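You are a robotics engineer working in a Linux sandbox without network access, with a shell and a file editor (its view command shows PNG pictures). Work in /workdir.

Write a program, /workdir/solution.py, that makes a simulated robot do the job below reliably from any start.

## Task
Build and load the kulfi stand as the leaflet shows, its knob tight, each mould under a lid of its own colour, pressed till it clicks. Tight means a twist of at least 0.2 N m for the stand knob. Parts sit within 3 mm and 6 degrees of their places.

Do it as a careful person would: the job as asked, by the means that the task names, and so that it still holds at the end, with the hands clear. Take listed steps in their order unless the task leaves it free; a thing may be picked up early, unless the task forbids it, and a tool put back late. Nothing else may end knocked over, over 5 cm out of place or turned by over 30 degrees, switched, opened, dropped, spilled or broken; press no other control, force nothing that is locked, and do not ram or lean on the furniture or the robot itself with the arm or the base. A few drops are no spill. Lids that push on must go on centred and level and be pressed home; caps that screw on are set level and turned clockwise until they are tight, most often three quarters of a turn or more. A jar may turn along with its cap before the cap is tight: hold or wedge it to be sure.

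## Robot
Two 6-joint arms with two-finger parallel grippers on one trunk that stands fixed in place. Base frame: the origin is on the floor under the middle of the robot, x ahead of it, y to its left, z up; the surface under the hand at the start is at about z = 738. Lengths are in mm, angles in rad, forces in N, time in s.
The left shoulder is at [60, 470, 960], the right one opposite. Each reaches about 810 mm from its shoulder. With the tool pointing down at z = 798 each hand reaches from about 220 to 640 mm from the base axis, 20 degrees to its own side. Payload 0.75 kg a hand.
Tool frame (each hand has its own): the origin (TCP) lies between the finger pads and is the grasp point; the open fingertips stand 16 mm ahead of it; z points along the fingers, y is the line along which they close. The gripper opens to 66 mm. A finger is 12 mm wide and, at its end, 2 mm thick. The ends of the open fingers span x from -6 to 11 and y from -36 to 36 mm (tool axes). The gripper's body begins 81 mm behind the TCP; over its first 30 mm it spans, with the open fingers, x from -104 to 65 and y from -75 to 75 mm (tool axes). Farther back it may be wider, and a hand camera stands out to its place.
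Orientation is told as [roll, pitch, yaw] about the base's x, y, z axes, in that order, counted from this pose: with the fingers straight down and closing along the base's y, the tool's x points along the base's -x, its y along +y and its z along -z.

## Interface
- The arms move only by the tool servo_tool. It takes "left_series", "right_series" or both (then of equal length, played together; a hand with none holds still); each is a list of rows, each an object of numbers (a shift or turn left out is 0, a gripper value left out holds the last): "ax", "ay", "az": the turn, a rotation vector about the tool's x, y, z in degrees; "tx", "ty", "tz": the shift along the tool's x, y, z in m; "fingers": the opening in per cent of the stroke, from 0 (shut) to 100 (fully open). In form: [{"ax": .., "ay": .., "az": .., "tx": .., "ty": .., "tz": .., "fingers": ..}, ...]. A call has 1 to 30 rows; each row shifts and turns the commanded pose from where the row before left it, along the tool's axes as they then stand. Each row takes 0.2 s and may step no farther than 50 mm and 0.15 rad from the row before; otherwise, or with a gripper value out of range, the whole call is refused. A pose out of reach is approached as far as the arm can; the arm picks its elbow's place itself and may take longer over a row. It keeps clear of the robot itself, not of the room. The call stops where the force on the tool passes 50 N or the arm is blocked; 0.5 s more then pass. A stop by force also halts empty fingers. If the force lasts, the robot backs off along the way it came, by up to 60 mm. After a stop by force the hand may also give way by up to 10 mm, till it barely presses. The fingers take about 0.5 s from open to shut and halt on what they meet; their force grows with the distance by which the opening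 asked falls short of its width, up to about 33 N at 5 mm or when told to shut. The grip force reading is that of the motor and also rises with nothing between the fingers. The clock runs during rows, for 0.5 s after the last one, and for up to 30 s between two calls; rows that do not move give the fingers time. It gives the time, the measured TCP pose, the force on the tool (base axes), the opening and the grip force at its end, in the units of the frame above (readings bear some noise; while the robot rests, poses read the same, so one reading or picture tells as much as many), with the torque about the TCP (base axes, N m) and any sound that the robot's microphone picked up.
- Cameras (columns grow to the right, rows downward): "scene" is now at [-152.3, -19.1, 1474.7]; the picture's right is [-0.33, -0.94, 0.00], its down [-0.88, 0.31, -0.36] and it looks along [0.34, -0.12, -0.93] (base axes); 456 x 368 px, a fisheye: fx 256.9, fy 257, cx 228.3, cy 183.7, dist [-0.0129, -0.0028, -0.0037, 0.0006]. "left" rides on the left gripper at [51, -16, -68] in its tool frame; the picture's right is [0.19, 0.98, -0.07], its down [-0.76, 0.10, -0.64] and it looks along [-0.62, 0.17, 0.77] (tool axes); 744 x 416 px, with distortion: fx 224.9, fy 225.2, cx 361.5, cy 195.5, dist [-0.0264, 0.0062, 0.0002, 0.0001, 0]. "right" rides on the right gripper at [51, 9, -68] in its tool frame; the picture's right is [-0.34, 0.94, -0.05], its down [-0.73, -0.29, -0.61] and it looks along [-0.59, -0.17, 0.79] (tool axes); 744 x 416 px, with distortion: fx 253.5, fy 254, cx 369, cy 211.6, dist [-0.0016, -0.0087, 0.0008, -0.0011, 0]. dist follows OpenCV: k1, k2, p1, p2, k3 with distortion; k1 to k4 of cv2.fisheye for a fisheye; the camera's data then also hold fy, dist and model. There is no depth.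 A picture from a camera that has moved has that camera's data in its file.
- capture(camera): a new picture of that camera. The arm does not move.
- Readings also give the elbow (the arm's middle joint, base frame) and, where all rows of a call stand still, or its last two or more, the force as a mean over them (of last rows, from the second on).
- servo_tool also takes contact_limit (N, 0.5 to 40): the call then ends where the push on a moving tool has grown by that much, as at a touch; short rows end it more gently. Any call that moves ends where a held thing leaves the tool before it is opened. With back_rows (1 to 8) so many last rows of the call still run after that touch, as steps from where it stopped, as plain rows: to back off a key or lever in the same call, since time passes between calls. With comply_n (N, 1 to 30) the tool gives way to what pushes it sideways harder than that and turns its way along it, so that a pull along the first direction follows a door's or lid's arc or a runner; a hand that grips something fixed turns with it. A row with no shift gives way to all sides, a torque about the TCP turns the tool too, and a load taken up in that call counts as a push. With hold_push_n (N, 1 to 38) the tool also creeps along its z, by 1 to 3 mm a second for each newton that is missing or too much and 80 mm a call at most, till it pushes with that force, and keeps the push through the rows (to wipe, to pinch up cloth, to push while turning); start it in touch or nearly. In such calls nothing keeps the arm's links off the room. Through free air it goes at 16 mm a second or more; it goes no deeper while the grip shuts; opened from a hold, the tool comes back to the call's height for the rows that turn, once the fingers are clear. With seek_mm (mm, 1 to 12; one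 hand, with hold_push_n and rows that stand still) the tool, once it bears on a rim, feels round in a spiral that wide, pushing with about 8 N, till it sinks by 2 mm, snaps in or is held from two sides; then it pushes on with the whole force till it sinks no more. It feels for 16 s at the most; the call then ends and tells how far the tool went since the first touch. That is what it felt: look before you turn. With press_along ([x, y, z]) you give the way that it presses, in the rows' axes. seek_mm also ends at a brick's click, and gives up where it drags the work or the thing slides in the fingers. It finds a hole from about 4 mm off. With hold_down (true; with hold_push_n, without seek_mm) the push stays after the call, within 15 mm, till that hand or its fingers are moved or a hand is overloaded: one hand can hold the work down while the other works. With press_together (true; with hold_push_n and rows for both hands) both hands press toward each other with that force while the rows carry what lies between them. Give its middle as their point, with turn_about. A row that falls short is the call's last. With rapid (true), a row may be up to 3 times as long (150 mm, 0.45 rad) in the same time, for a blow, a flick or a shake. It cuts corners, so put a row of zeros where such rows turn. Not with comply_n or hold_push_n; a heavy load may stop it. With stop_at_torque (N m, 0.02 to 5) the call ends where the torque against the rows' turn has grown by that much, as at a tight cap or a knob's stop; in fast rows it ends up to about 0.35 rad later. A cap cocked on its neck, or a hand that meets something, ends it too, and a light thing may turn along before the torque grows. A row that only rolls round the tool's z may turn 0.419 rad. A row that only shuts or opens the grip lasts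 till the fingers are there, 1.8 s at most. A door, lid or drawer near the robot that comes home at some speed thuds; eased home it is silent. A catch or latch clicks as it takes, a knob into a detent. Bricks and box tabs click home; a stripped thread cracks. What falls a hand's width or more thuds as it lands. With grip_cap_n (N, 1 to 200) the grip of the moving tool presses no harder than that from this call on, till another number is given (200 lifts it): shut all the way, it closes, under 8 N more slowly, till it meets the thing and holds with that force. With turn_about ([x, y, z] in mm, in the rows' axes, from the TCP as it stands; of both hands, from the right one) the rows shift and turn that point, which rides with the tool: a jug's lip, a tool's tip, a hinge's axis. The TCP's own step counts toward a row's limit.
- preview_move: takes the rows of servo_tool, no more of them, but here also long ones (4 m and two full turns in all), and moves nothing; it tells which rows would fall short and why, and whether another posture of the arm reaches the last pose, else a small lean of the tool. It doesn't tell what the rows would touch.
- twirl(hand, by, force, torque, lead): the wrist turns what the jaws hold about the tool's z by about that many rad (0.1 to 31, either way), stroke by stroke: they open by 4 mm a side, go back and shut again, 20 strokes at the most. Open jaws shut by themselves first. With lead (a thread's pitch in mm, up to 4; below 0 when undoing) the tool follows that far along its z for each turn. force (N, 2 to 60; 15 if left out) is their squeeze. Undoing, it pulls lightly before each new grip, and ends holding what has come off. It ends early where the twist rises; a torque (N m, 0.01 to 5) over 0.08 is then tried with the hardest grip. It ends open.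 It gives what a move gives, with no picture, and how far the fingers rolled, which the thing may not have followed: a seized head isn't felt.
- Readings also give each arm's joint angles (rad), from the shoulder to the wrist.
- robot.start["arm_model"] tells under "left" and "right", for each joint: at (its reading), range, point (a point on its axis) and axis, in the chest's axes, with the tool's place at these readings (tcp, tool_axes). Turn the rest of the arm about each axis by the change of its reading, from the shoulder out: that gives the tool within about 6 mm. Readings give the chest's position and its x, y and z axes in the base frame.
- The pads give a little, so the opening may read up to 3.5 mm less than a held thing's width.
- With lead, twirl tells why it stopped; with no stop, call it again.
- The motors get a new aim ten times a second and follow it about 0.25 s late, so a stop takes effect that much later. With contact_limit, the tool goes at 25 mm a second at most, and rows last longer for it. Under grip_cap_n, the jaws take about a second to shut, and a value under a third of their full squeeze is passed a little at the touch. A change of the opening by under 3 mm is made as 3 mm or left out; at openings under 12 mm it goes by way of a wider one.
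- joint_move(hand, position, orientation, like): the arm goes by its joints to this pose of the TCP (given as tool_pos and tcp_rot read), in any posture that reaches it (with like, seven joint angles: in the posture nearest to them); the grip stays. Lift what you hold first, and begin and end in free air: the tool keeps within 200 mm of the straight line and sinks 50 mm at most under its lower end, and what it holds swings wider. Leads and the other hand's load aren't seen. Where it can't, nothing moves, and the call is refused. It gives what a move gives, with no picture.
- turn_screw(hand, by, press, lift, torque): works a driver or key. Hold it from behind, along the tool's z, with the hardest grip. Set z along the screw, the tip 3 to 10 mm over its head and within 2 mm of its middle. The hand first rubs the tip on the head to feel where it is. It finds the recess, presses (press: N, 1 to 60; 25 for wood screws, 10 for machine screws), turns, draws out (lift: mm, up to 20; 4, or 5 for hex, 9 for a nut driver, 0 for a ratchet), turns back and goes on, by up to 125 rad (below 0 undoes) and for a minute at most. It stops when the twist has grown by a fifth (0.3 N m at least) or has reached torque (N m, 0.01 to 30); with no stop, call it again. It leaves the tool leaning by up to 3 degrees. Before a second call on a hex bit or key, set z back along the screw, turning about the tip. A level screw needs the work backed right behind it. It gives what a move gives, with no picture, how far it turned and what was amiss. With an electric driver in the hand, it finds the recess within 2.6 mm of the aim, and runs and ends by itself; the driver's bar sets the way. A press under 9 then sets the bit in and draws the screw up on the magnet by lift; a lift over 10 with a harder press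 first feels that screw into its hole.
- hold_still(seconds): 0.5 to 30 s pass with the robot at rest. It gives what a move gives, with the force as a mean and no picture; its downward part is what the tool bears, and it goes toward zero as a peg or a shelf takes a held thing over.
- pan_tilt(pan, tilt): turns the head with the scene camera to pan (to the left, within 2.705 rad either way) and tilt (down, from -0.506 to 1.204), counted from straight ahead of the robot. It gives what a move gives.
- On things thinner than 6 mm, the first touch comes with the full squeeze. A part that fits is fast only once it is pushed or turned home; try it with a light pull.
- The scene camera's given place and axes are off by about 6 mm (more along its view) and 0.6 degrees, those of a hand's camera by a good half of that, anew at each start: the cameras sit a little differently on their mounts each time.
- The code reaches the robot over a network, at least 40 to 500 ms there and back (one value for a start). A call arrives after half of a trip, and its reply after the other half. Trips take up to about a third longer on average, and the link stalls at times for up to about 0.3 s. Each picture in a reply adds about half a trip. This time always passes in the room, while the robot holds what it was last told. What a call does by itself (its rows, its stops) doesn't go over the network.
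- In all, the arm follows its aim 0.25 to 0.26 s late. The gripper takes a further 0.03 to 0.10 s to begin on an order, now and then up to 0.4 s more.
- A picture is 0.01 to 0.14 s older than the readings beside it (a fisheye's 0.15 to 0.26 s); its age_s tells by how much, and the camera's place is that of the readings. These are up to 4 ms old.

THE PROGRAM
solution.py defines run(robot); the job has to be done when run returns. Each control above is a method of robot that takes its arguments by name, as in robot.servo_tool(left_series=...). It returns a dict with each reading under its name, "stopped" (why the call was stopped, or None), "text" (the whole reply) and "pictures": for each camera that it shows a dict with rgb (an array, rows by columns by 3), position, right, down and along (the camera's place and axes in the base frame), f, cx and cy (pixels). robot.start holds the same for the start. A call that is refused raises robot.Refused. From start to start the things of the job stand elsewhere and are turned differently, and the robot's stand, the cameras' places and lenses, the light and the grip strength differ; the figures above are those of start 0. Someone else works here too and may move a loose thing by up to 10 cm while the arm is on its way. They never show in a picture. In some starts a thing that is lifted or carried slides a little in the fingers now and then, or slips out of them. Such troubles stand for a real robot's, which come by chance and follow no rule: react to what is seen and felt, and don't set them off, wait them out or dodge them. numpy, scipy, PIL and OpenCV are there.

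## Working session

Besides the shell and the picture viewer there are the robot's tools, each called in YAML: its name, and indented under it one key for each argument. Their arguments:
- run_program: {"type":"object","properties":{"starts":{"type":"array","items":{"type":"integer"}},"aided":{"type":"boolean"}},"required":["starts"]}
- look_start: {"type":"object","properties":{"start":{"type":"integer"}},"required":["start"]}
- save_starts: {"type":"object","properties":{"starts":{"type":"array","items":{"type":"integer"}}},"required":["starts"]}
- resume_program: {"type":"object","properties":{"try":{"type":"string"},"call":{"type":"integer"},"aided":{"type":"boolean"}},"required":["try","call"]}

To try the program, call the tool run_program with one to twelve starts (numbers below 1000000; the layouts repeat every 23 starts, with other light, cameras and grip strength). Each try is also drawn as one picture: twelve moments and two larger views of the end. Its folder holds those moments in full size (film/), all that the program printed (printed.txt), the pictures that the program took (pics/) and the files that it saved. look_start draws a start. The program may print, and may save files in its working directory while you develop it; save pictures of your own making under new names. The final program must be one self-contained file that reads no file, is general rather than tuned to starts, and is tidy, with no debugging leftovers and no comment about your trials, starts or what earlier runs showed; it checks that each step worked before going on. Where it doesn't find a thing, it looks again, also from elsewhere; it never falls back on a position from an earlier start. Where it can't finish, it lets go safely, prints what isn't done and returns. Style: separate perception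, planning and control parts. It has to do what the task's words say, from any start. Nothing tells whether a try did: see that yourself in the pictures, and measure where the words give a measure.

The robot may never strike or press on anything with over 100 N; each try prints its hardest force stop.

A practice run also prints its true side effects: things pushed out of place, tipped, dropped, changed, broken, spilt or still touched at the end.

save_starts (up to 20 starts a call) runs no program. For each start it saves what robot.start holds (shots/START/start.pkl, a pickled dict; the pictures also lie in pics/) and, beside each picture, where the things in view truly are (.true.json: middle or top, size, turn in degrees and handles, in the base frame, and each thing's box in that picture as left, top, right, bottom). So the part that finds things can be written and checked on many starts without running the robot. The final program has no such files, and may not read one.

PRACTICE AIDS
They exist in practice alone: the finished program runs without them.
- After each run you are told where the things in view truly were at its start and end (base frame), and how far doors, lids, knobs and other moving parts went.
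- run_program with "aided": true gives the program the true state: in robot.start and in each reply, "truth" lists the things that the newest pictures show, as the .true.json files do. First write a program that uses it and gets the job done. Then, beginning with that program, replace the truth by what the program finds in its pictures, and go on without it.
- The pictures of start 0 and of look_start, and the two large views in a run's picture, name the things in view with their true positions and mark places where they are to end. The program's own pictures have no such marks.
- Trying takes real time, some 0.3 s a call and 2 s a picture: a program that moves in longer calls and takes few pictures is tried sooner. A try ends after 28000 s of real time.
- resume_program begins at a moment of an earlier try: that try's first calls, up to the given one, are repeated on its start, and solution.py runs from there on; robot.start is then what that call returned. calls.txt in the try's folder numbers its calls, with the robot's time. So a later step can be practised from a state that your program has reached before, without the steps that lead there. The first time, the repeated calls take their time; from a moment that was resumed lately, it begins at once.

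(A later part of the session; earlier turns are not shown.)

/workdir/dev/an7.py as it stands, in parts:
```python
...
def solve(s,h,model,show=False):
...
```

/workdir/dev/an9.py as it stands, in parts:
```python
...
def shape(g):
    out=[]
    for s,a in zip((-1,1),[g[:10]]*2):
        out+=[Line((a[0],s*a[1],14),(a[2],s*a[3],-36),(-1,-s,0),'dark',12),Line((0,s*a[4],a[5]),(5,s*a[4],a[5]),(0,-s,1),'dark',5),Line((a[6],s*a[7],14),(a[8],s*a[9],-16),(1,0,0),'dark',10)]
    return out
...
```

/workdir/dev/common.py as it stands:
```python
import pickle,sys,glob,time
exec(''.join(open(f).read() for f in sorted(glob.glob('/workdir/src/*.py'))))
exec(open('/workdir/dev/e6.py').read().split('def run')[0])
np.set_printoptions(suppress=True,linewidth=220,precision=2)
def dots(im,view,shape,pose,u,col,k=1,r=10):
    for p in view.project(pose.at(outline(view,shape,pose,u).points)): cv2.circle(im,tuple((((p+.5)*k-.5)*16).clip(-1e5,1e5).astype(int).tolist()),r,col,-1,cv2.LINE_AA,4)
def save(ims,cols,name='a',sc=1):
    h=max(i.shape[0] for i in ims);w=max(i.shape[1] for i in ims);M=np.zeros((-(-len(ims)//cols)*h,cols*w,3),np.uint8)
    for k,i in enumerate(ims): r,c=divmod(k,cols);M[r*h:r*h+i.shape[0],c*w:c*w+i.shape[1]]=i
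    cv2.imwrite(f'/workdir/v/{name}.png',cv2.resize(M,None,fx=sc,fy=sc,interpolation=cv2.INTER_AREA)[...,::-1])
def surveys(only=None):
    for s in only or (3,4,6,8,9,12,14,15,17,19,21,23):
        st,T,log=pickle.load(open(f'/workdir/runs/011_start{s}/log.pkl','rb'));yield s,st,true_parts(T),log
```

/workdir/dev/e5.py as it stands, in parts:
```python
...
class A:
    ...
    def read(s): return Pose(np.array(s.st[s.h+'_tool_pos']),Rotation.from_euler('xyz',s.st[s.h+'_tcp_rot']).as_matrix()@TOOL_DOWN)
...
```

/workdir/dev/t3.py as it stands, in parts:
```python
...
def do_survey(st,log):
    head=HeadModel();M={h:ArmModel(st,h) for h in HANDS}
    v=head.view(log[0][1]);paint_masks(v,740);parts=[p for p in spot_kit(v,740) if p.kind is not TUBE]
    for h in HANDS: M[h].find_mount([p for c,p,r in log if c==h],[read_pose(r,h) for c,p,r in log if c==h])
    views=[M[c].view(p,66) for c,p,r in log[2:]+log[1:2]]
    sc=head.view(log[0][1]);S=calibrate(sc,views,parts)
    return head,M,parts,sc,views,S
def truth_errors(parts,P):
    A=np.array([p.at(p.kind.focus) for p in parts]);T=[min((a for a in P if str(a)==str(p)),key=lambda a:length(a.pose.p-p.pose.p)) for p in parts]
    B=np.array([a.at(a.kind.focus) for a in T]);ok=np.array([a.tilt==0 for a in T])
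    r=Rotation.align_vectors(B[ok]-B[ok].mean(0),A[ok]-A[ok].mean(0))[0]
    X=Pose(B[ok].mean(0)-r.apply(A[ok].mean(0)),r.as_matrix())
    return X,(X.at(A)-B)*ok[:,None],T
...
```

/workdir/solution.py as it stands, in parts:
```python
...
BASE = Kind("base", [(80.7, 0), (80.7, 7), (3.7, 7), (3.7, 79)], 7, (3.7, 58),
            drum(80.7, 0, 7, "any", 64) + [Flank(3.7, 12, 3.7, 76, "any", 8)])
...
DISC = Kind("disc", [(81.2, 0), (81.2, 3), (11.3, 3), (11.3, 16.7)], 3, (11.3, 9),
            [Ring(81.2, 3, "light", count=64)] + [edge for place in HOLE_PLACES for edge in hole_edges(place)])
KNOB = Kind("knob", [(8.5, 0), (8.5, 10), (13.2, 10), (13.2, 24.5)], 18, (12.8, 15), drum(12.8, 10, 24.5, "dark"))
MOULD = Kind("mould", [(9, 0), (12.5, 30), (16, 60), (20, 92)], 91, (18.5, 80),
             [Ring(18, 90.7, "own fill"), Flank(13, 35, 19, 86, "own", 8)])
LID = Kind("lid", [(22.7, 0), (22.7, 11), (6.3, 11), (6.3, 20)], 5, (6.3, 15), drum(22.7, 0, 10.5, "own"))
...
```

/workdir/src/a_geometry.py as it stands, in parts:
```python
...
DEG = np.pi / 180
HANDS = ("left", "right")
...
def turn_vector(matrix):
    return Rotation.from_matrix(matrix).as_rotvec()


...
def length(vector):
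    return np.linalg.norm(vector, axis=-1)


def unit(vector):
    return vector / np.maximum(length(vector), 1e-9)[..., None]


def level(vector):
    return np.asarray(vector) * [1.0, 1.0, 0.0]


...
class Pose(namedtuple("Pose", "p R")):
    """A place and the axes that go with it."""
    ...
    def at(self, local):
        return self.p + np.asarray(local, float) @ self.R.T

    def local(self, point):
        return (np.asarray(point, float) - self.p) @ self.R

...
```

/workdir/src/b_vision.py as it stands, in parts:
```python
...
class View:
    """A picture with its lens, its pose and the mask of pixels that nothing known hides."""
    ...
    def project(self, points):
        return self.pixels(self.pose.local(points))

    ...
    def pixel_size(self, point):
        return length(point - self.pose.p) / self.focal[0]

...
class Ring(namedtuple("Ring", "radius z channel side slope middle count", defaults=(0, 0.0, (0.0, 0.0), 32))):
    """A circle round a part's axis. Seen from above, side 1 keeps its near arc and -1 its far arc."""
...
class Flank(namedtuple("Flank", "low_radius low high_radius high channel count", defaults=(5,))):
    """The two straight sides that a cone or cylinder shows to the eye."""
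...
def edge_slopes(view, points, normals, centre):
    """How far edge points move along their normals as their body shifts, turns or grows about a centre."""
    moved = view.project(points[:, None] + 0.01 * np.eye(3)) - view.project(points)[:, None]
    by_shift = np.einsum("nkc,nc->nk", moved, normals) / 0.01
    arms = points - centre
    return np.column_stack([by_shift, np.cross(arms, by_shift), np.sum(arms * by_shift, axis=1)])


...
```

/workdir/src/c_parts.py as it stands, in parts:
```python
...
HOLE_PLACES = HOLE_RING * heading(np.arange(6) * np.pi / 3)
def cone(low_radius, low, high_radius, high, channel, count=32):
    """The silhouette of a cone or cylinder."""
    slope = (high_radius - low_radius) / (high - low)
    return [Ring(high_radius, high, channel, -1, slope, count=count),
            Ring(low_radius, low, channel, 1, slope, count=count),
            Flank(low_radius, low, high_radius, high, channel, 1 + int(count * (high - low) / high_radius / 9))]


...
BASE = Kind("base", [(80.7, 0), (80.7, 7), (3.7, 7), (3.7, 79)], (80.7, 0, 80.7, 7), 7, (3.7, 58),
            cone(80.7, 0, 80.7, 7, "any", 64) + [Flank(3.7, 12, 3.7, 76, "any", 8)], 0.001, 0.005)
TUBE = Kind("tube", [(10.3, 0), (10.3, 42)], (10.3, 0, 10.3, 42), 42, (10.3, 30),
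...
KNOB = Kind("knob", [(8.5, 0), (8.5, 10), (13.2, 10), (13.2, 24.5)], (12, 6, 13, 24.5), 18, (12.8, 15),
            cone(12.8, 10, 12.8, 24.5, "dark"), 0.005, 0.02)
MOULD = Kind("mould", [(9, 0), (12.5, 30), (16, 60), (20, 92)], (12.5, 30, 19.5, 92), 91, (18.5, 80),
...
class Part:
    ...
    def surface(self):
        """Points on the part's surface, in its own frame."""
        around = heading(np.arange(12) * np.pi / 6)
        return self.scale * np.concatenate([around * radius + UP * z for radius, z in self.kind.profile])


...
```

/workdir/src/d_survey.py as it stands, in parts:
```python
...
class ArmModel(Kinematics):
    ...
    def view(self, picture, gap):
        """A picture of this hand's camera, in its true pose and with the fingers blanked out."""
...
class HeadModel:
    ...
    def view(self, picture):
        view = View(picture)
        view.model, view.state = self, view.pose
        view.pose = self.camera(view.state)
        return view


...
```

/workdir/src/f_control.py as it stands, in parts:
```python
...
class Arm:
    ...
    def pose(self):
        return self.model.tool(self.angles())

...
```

View /workdir/v/a.png

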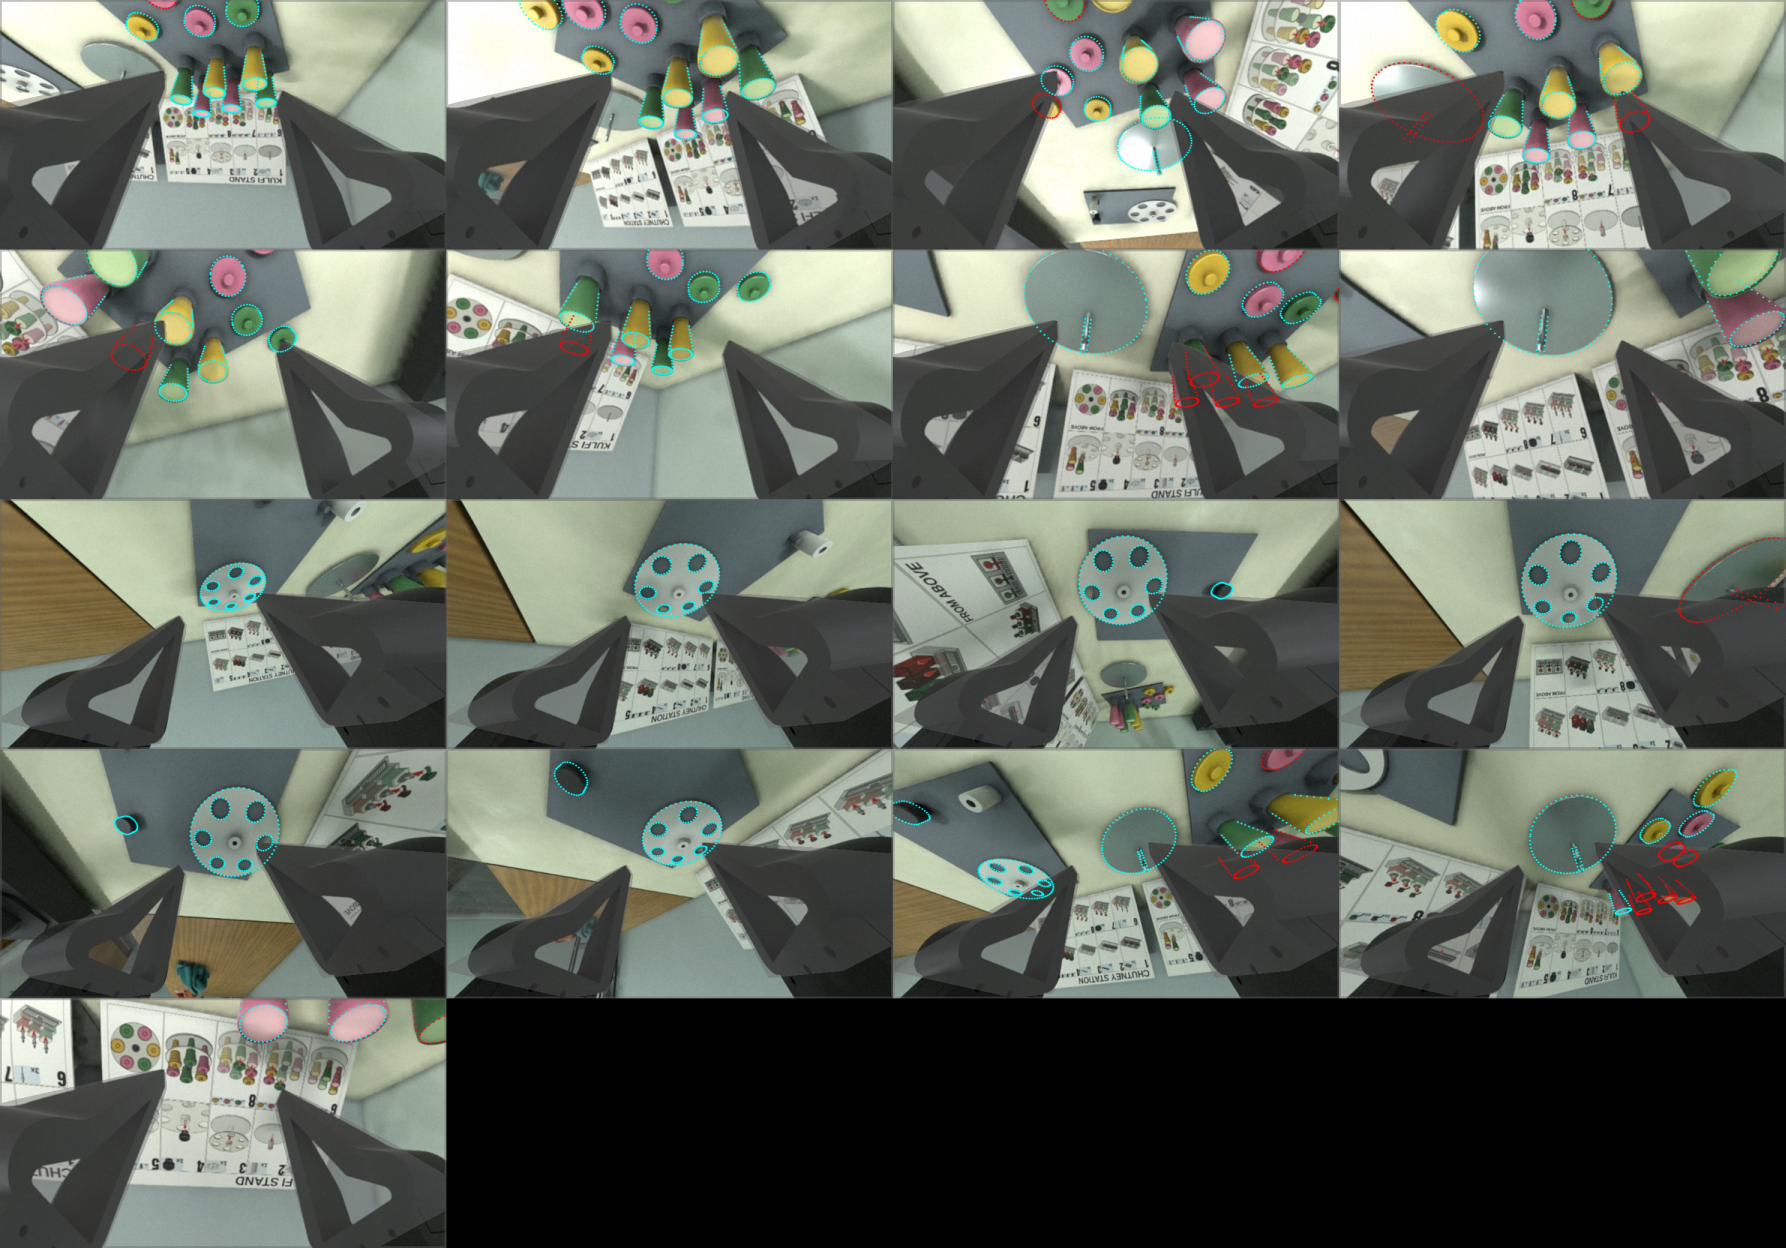

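```bash
cd /workdir/dev && cat > t4.py <<'E'
import t3,common
from t3 import *
old=common.spot_kit
t3.spot_kit=lambda v,z:[p for p in old(v,z) if p.kind not in (BASE,KNOB)]
out={}
for s,st,P,log in surveys():
    head,M,parts,sc,views,S=do_survey(st,log);X,E,T=truth_errors(parts,P);res={}
    for g in S: res.setdefault(g.view,[]).extend(np.sum((g.pixels-g.view.project(g.part.pose.at(g.points*g.part.scale)))*g.normals,1))
    print(s,'u %.3f/%.3f'%(parts[0].scale,P[0].scale),'tilt',turn_vector(X.R)[:2]*1e3,'err',abs(E).max(0),'n',*[sum(g.view is v for g in S) for v in [sc]+views],'res %.2f'%max(np.median(np.abs(r)) for r in res.values()),'lidtilt %.0f'%max(abs(np.arccos(p.pose.R[2,2])/DEG-t.tilt) for p,t in zip(parts,T)),[E[[p.kind is k for p in parts],2].mean().round(1) for k in (DISC,MOULD,LID)])
    out[s]=[tuple(X@v.pose) for v in views]
pickle.dump(out,open('poses.pkl','wb'))
E
python t4.py; cat > t5.py <<'E'
from common import *
Q=pickle.load(open('poses.pkl','rb'));kind=eval(sys.argv[1]);n=int(sys.argv[2]);ims=[]
for s,st,P,log in surveys():
    views=[View(p) for c,p,r in log[2:]+log[1:2]];p=[p for p in P if p.kind is kind][0];C=[]
    for v,q in zip(views,Q[s]):
        v.pose=Pose(*q);px=v.project(p.pose.at(p.surface()))
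        if v.pose.local(p.pose.p)[2]>0 and px.min()>2 and px[:,0].max()<740 and px[:,1].max()<200: C.append((v.pixel_size(p.pose.p),v,px))
    if not C: continue
    d,v,px=min(C,key=lambda c:c[0]);k=int(sys.argv[3])/(np.ptp(px,axis=0).max()+14);im=cv2.resize(v.rgb.astype(np.uint8),None,fx=k,fy=k,interpolation=cv2.INTER_CUBIC)
    dots(im,v,p.edges,p.pose,p.scale,(255,0,0),k,12);a,b=((px.min(0)-7)*k).clip(0).astype(int),((px.max(0)+7)*k).astype(int);ims.append((d,im[a[1]:b[1],a[0]:b[0]]))
save([i for d,i in sorted(ims,key=lambda a:a[0])[:n]],int(sys.argv[4]),sys.argv[5])
E
python t5.py BASE 6 600 3 a; python t5.py KNOB 6 300 6 b; python t5.py TUBE 6 300 6 c; cd ..; python - <<'E'
import cv2,numpy as np
I=[cv2.imread(f'v/{n}.png') for n in 'abc'];w=max(i.shape[1] for i in I)
cv2.imwrite('v/a.png',np.vstack([np.pad(i,((0,0),(0,w-i.shape[1]),(0,0))) for i in I]))
E
```

```text
3 u 1.077/1.076 tilt [  5.02 -10.09] err [0.71 0.39 1.01] n 12 9 10 7 7 8 8 5 2 1 1 1 1 1 1 4 4 2 res 1.82 lidtilt 3 [np.float64(0.1), np.float64(0.0), np.float64(-0.0)]
4 u 1.018/1.017 tilt [ 2.3  -7.08] err [0.93 1.18 0.72] n 13 11 11 10 10 10 11 5 3 1 1 1 1 1 1 4 4 4 res 0.73 lidtilt 2 [np.float64(0.0), np.float64(0.0), np.float64(-0.0)]
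6 u 1.068/1.073 tilt [ 5.16 -9.71] err [1.05 0.91 1.29] n 13 10 10 8 8 9 9 7 2 1 1 1 1 1 1 4 4 3 res 0.58 lidtilt 9 [np.float64(-0.7), np.float64(-0.1), np.float64(0.2)]
8 u 1.045/1.048 tilt [4.61 1.27] err [1.04 1.93 1.12] n 13 12 10 10 11 11 11 8 7 1 1 1 1 1 1 4 5 6 res 0.67 lidtilt 5 [np.float64(-0.0), np.float64(-0.2), np.float64(0.2)]
9 u 0.981/0.983 tilt [ 1.3  -3.03] err [0.53 0.59 0.58] n 13 9 10 9 8 9 10 6 2 1 1 1 1 1 1 7 4 2 res 0.61 lidtilt 3 [np.float64(-0.0), np.float64(-0.1), np.float64(0.1)]
12 u 1.126/1.131 tilt [ 5.06 -8.66] err [0.61 0.65 0.91] n 13 9 9 10 8 9 11 5 3 1 1 1 1 1 1 5 4 2 res 0.66 lidtilt 1 [np.float64(-0.1), np.float64(-0.2), np.float64(0.2)]
14 u 1.089/1.088 tilt [11.04 -9.62] err [1.12 0.67 0.7 ] n 12 12 11 10 9 10 10 7 5 1 1 1 1 1 1 3 5 2 res 1.04 lidtilt 6 [np.float64(-0.0), np.float64(-0.1), np.float64(0.1)]
15 u 0.993/0.993 tilt [ 0.25 -5.14] err [1.12 0.69 1.29] n 13 10 11 10 8 11 10 5 3 1 1 1 1 1 1 4 6 5 res 0.77 lidtilt 10 [np.float64(-0.2), np.float64(-0.1), np.float64(0.1)]
17 u 1.108/1.113 tilt [3.75 1.67] err [0.72 1.32 0.91] n 13 11 11 8 9 9 4 3 1 1 1 1 1 1 3 3 3 res 0.63 lidtilt 2 [np.float64(-0.3), np.float64(-0.0), np.float64(0.1)]
19 u 1.061/1.060 tilt [ 7.69 -8.29] err [1.29 1.12 1.15] n 13 11 10 8 8 9 10 6 2 1 1 1 1 1 1 3 2 1 res 1.20 lidtilt 9 [np.float64(-0.5), np.float64(-0.2), np.float64(0.2)]
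21 u 1.054/1.051 tilt [ 3.67 -7.32] err [0.57 0.98 1.55] n 13 12 11 9 9 11 10 6 2 1 1 1 1 1 1 1 3 3 res 1.05 lidtilt 11 [np.float64(-0.5), np.float64(-0.1), np.float64(0.2)]
23 u 0.997/0.999 tilt [10.08 -3.68] err [1.03 2.09 1.07] n 13 11 11 10 9 9 8 6 3 1 1 1 1 1 1 6 5 1 res 0.87 lidtilt 11 [np.float64(-0.6), np.float64(-0.0), np.float64(0.1)]
```

View /workdir/v/a.png

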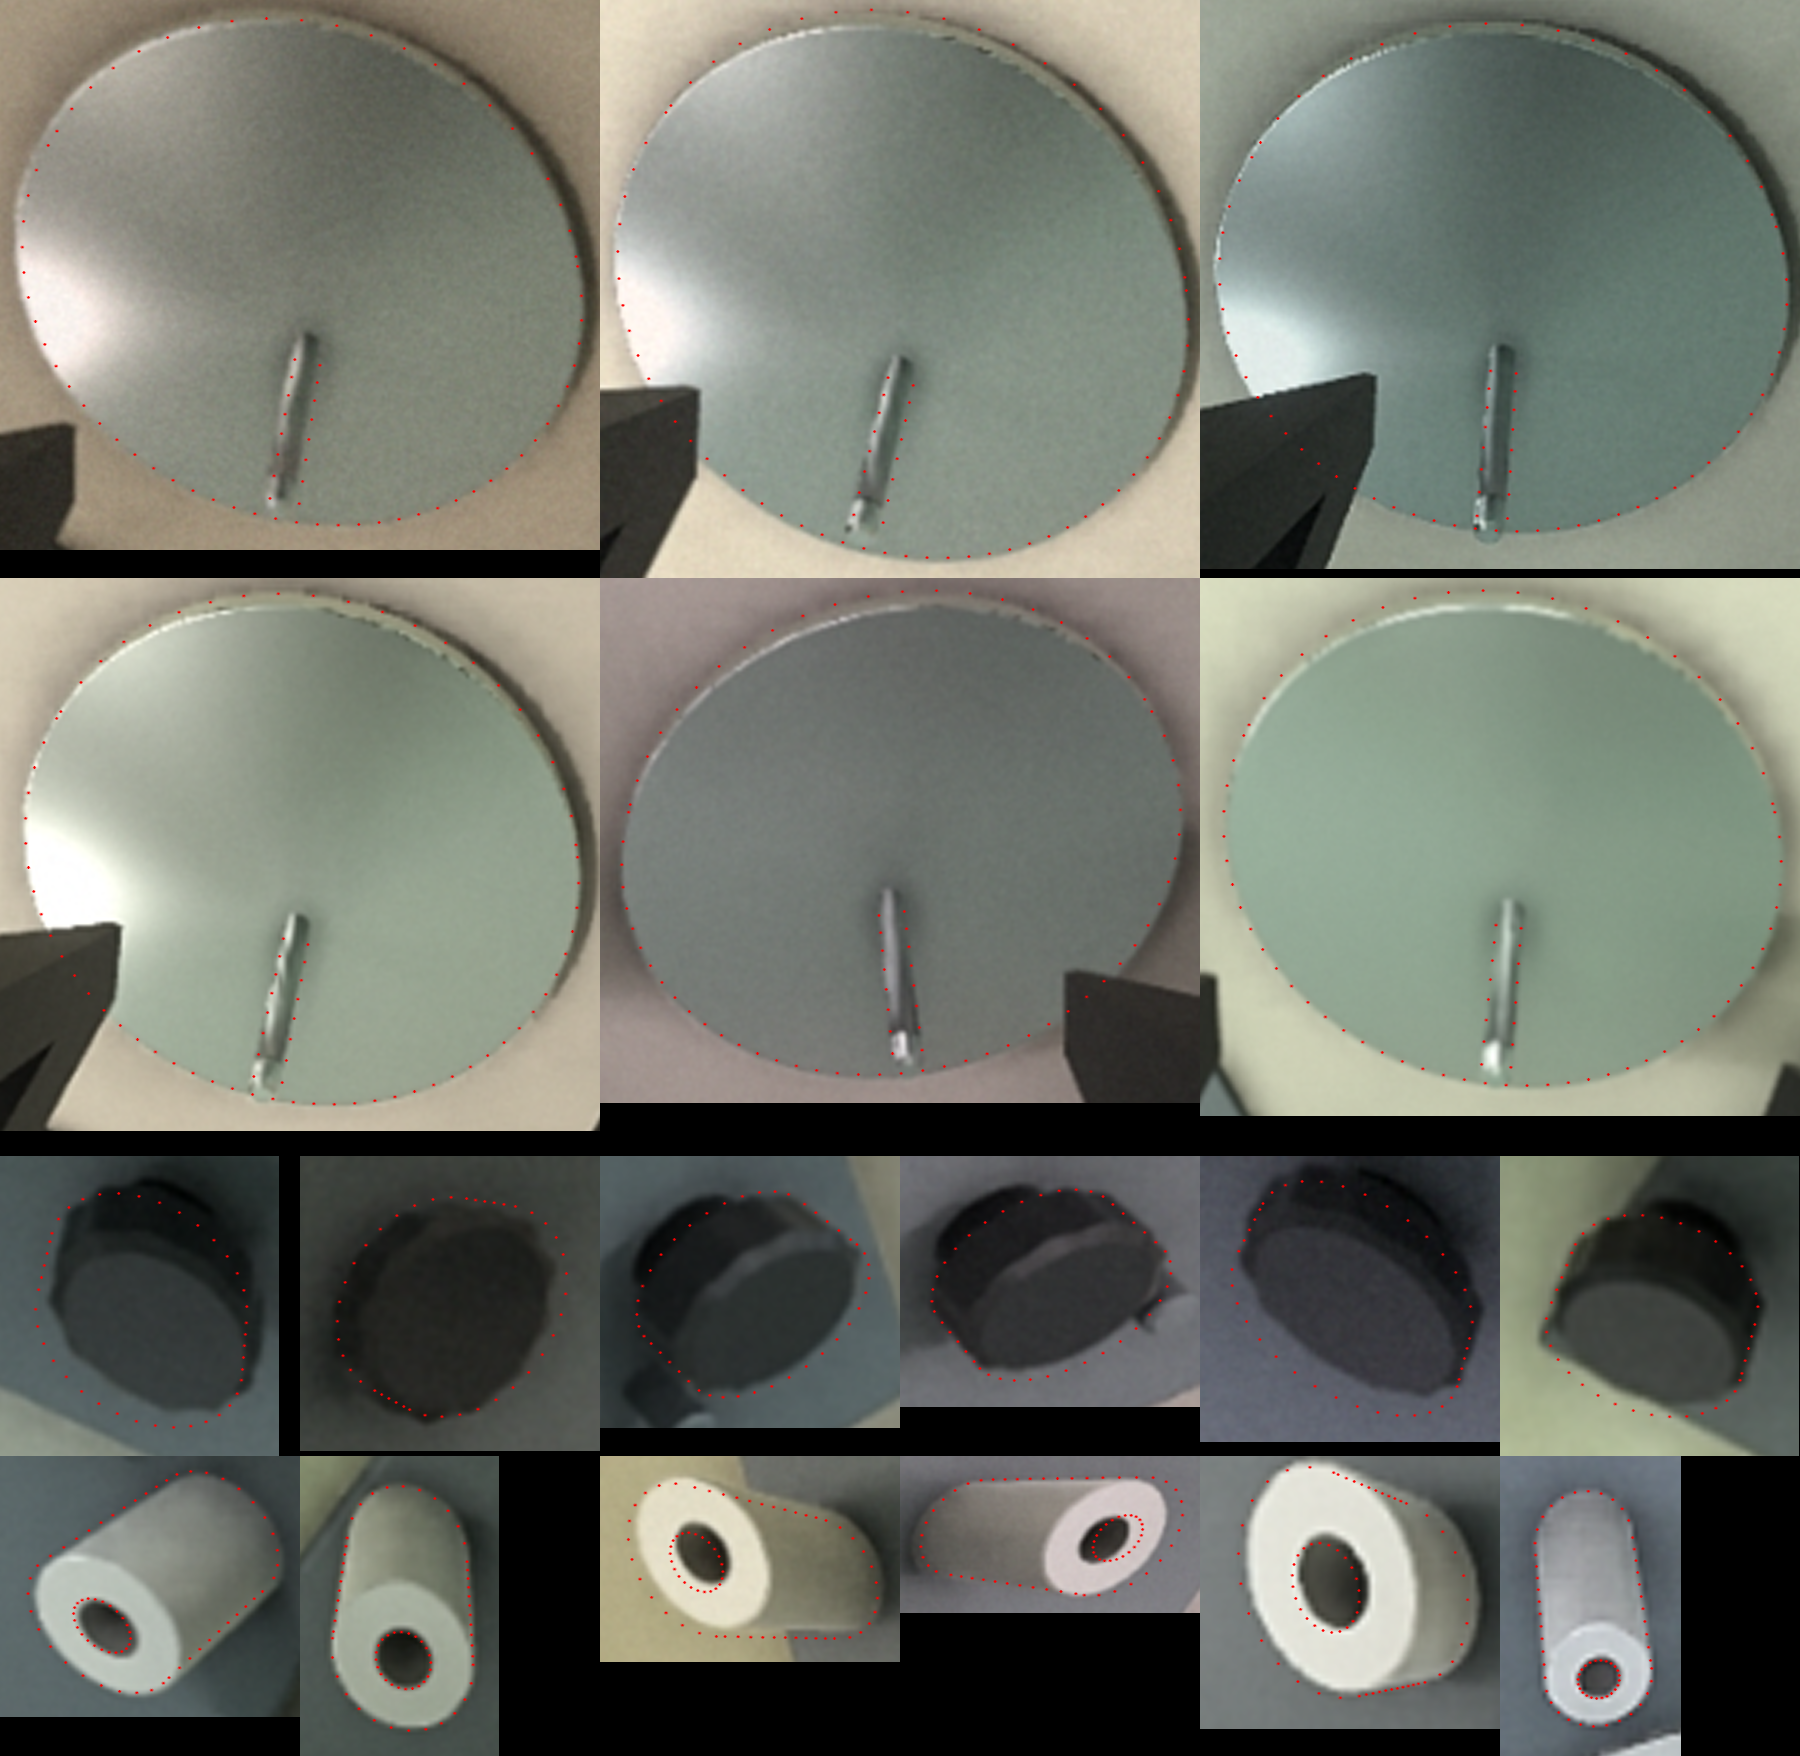

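```bash
cd /workdir && python - <<'E'
s=open('src/c_parts.py').read()
s=s.replace('''cone(80.7, 0, 80.7, 7, "any", 64) + [Flank(3.7, 12, 3.7, 76, "any", 8)]''','''[Ring(80.7, 6.5, "any", -1, count=96)]''')
s=s.replace('cone(12.8, 10, 12.8, 24.5, "dark")','cone(12.7, 8.5, 12.5, 22.5, "dark")')
open('src/c_parts.py','w').write(s)
s=open('dev/t3.py').read()
s=s.replace("Rotation.align_vectors(B[ok]-B[ok].mean(0),A[ok]-A[ok].mean(0))","Rotation.align_vectors(level(B[ok]-B[ok].mean(0)),level(A[ok]-A[ok].mean(0)))")
open('dev/t3.py','w').write(s)
E
cd dev; cat > t4.py <<'E'
from t3 import *
from multiprocessing import Pool
import collections
def one(s):
    cv2.setNumThreads(1)
    s,st,P,log=next(surveys([s]))
    head,M,parts,sc,views,S=do_survey(st,log);X,E,T=truth_errors(parts,P);res={};rows=[]
    for g in S:
        p=g.part;W=p.pose.at(g.points*p.scale);r=np.sum((g.pixels-g.view.project(W))*g.normals,1);res.setdefault(g.view,[]).extend(r)
        if g.view.fisheye: continue
        bs=edge_slopes(g.view,W,g.normals,W)[:,:3]@p.pose.R;L=g.points.copy();eye=p.pose.local(g.view.pose.p)
        if p.kind is DISC:
            h=length(L[:,:2])<78;L[h]-=HOLE_PLACES[length(L[h,None]-HOLE_PLACES).argmin(1)]
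        o=unit(level(L));near=np.sum(o*(eye-g.points),1)>0
        rings={round(e.z,1) for e in p.edges if isinstance(e,Ring)}
        for l,oo,n,b,rr in zip(L,o,near,bs,r):
            key=(str(p),round(length(l[:2]),1),round(l[2],1),'near' if n else 'far') if round(l[2],1) in rings else (str(p),0,round(l[2]/25)*25,'flank')
            rows.append((key,b@oo,b[2],rr))
    txt=' '.join(map(str,(s,'u %.3f/%.3f'%(parts[0].scale,P[0].scale),'err',abs(E).max(0),'res',*['%.1f'%np.median(np.abs(r)) for r in res.values()],'lidtilt %.0f'%max(abs(np.arccos(p.pose.R[2,2])/DEG-t.tilt) for p,t in zip(parts,T)))))
    return txt,rows,[(p.kind.name,e) for p,e,t in zip(parts,E,T) if t.tilt==0],np.array([M[h].errors for h in HANDS])
with Pool(2) as pool: out=pool.map(one,(3,4,6,8,9,12,14,15,17,19,21,23))
R=collections.defaultdict(list);K=collections.defaultdict(list)
for t,rows,E,_ in out:
    print(t)
    for k,*a in rows: R[k].append(a)
    for k,e in E: K[k].append(e)
for k,e in K.items(): print(k,np.mean(e,0),np.std(e,0))
print(np.mean([o[3] for o in out],0)/np.resize(np.repeat([.001,.001,1,1,.001,.001,.001],3),out[0][3].shape[1]))
for k,a in sorted(R.items()):
    a=np.array(a);a=a[abs(a[:,2])<2.5]
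    if len(a)>150 and len(sys.argv)>1: print(*k,len(a),'med %.2f mad %.2f'%(np.median(a[:,2]),np.median(abs(a[:,2]-np.median(a[:,2])))),'dr,dz',np.linalg.solve(a[:,:2].T@a[:,:2]+np.eye(2)*3,a[:,:2].T@a[:,2]))
E
OMP_NUM_THREADS=1 python t4.py v
```

```text
3 u 1.077/1.076 err [1.11 0.78 3.88] res 0.3 0.5 0.6 0.6 0.6 0.6 0.6 0.6 0.8 0.4 0.4 0.3 0.4 0.4 0.5 0.6 0.4 0.9 lidtilt 3
4 u 1.018/1.017 err [1.25 1.28 1.48] res 0.3 0.5 0.6 0.6 0.5 0.5 0.4 0.4 0.6 0.2 0.3 0.4 0.4 0.4 0.6 0.5 0.4 0.8 lidtilt 2
6 u 1.069/1.073 err [1.48 1.07 3.39] res 0.3 0.4 0.5 0.4 0.5 0.5 0.4 0.3 0.3 0.4 0.3 0.2 0.5 0.5 0.2 0.3 0.4 0.4 lidtilt 9
8 u 1.048/1.048 err [1.11 1.   2.2 ] res 0.3 0.5 0.5 0.5 0.5 0.5 0.5 0.5 0.5 0.3 0.4 0.4 0.4 0.4 0.4 0.4 0.3 0.4 lidtilt 5
9 u 0.982/0.983 err [0.62 0.6  1.8 ] res 0.3 0.4 0.6 0.5 0.7 0.4 0.5 0.4 0.4 0.3 0.5 0.2 0.3 0.4 0.3 0.4 0.4 0.3 lidtilt 3
12 u 1.126/1.131 err [0.88 0.99 2.99] res 0.3 0.5 0.6 0.5 0.5 0.6 0.5 0.3 0.4 0.3 0.3 0.3 0.4 0.5 0.4 0.4 0.4 0.4 lidtilt 1
14 u 1.089/1.088 err [1.65 1.26 4.34] res 0.3 0.5 0.6 0.6 0.7 0.5 0.5 0.5 0.8 0.3 0.4 0.4 0.5 0.4 0.3 0.8 0.5 0.9 lidtilt 6
15 u 0.993/0.993 err [1.   0.63 2.58] res 0.3 0.5 0.6 0.7 0.7 0.5 0.5 0.4 0.5 0.3 0.4 0.2 0.5 0.7 0.3 0.5 0.4 0.6 lidtilt 9
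17 u 1.109/1.113 err [0.83 1.04 2.85] res 0.3 0.5 0.7 0.5 0.6 0.4 0.4 0.5 0.3 0.3 0.2 0.4 0.5 0.5 0.5 0.3 0.5 lidtilt 2
19 u 1.060/1.060 err [1.43 1.64 3.66] res 0.3 0.5 0.7 0.5 0.7 0.4 0.5 0.4 0.4 0.4 0.4 0.3 0.5 0.5 0.5 0.6 0.4 0.2 lidtilt 9
21 u 1.054/1.051 err [0.74 1.15 2.36] res 0.3 0.5 0.6 0.4 0.5 0.5 0.5 0.5 0.4 0.3 0.4 0.3 0.2 0.5 0.4 0.3 0.3 0.4 lidtilt 8
23 u 0.998/0.999 err [1.25 1.93 3.63] res 0.3 0.5 0.6 0.5 0.5 0.5 0.4 0.5 0.5 0.2 0.3 0.3 0.3 0.3 0.4 0.5 0.3 0.4 lidtilt 11
disc [-0.12  0.06  1.57] [0.26 0.53 1.28]
mould [ 0.35  0.4  -1.07] [0.54 0.41 0.68]
lid [-0.38 -0.45  0.07] [0.4  0.41 0.71]
base [-0.01 -0.42  2.81] [0.32 0.56 0.79]
knob [-0.05  0.2   1.72] [0.42 0.78 1.35]
[[-4.33  0.03  0.72 12.52 -7.09  2.02  0.45  0.74 -0.13  0.25  0.04 -0.08 -3.11 -1.92  0.06]
 [ 1.35  1.84 -2.69 -5.68 -2.15 -0.98  1.02  1.71  0.71 -0.04  0.09  0.   -2.53 -1.23 -0.03]]
base 80.7 6.5 far 4566 med 0.12 mad 0.23 dr,dz [ 0.25 -0.08]
disc 15.7 0.0 far 4583 med 0.69 mad 0.39 dr,dz [-0.05  2.07]
disc 15.7 3.0 near 4347 med 0.16 mad 0.22 dr,dz [ 0.03 -0.32]
disc 81.2 3.0 far 3250 med -0.27 mad 0.22 dr,dz [ 0.03 -0.63]
disc 81.2 3.0 near 1443 med 0.23 mad 0.28 dr,dz [ 0.02 -0.43]
green lid 0 0 flank 447 med -0.37 mad 0.31 dr,dz [-0.39  0.52]
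green lid 22.7 0.0 near 1429 med -0.81 mad 0.36 dr,dz [-1.03 -0.01]
green lid 22.7 10.5 far 1951 med -0.48 mad 0.26 dr,dz [-0.47 -0.21]
green mould 0 50 flank 969 med 0.19 mad 0.47 dr,dz [0.37 0.77]
green mould 0 75 flank 949 med 0.58 mad 0.40 dr,dz [ 0.68 -0.06]
green mould 18.0 90.7 far 2216 med -0.28 mad 0.37 dr,dz [ 0.15 -0.4 ]
green mould 18.0 90.7 near 2055 med -0.28 mad 0.31 dr,dz [0.13 0.52]
knob 0 25 flank 234 med 0.87 mad 0.37 dr,dz [ 0.6  -0.12]
knob 12.5 22.5 far 667 med 0.18 mad 0.48 dr,dz [ 0.58 -0.66]
knob 12.7 8.5 near 414 med 0.01 mad 0.58 dr,dz [-0.14 -0.8 ]
pink lid 0 0 flank 591 med -0.20 mad 0.29 dr,dz [-0.23  0.84]
pink lid 22.7 0.0 near 1778 med -0.77 mad 0.40 dr,dz [-0.96 -0.21]
pink lid 22.7 10.5 far 2654 med -0.44 mad 0.25 dr,dz [-0.35 -0.34]
pink mould 0 50 flank 1018 med 0.19 mad 0.41 dr,dz [0.38 0.75]
pink mould 0 75 flank 1090 med 0.67 mad 0.43 dr,dz [ 0.79 -0.  ]
pink mould 18.0 90.7 far 2630 med -0.35 mad 0.35 dr,dz [-0.05 -0.26]
pink mould 18.0 90.7 near 2425 med -0.29 mad 0.31 dr,dz [0.13 0.49]
yellow lid 0 0 flank 507 med -0.34 mad 0.38 dr,dz [-0.31 -0.5 ]
yellow lid 22.7 0.0 near 1405 med -0.94 mad 0.50 dr,dz [-0.89  0.26]
yellow lid 22.7 10.5 far 2403 med -0.65 mad 0.31 dr,dz [-0.4  -0.74]
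yellow mould 0 50 flank 1182 med 0.36 mad 0.33 dr,dz [0.45 0.17]
yellow mould 0 75 flank 1065 med 1.02 mad 0.42 dr,dz [ 0.96 -0.62]
yellow mould 18.0 90.7 far 2515 med -0.12 mad 0.46 dr,dz [ 0.23 -0.32]
yellow mould 18.0 90.7 near 2080 med -0.15 mad 0.42 dr,dz [0.25 0.47]
```

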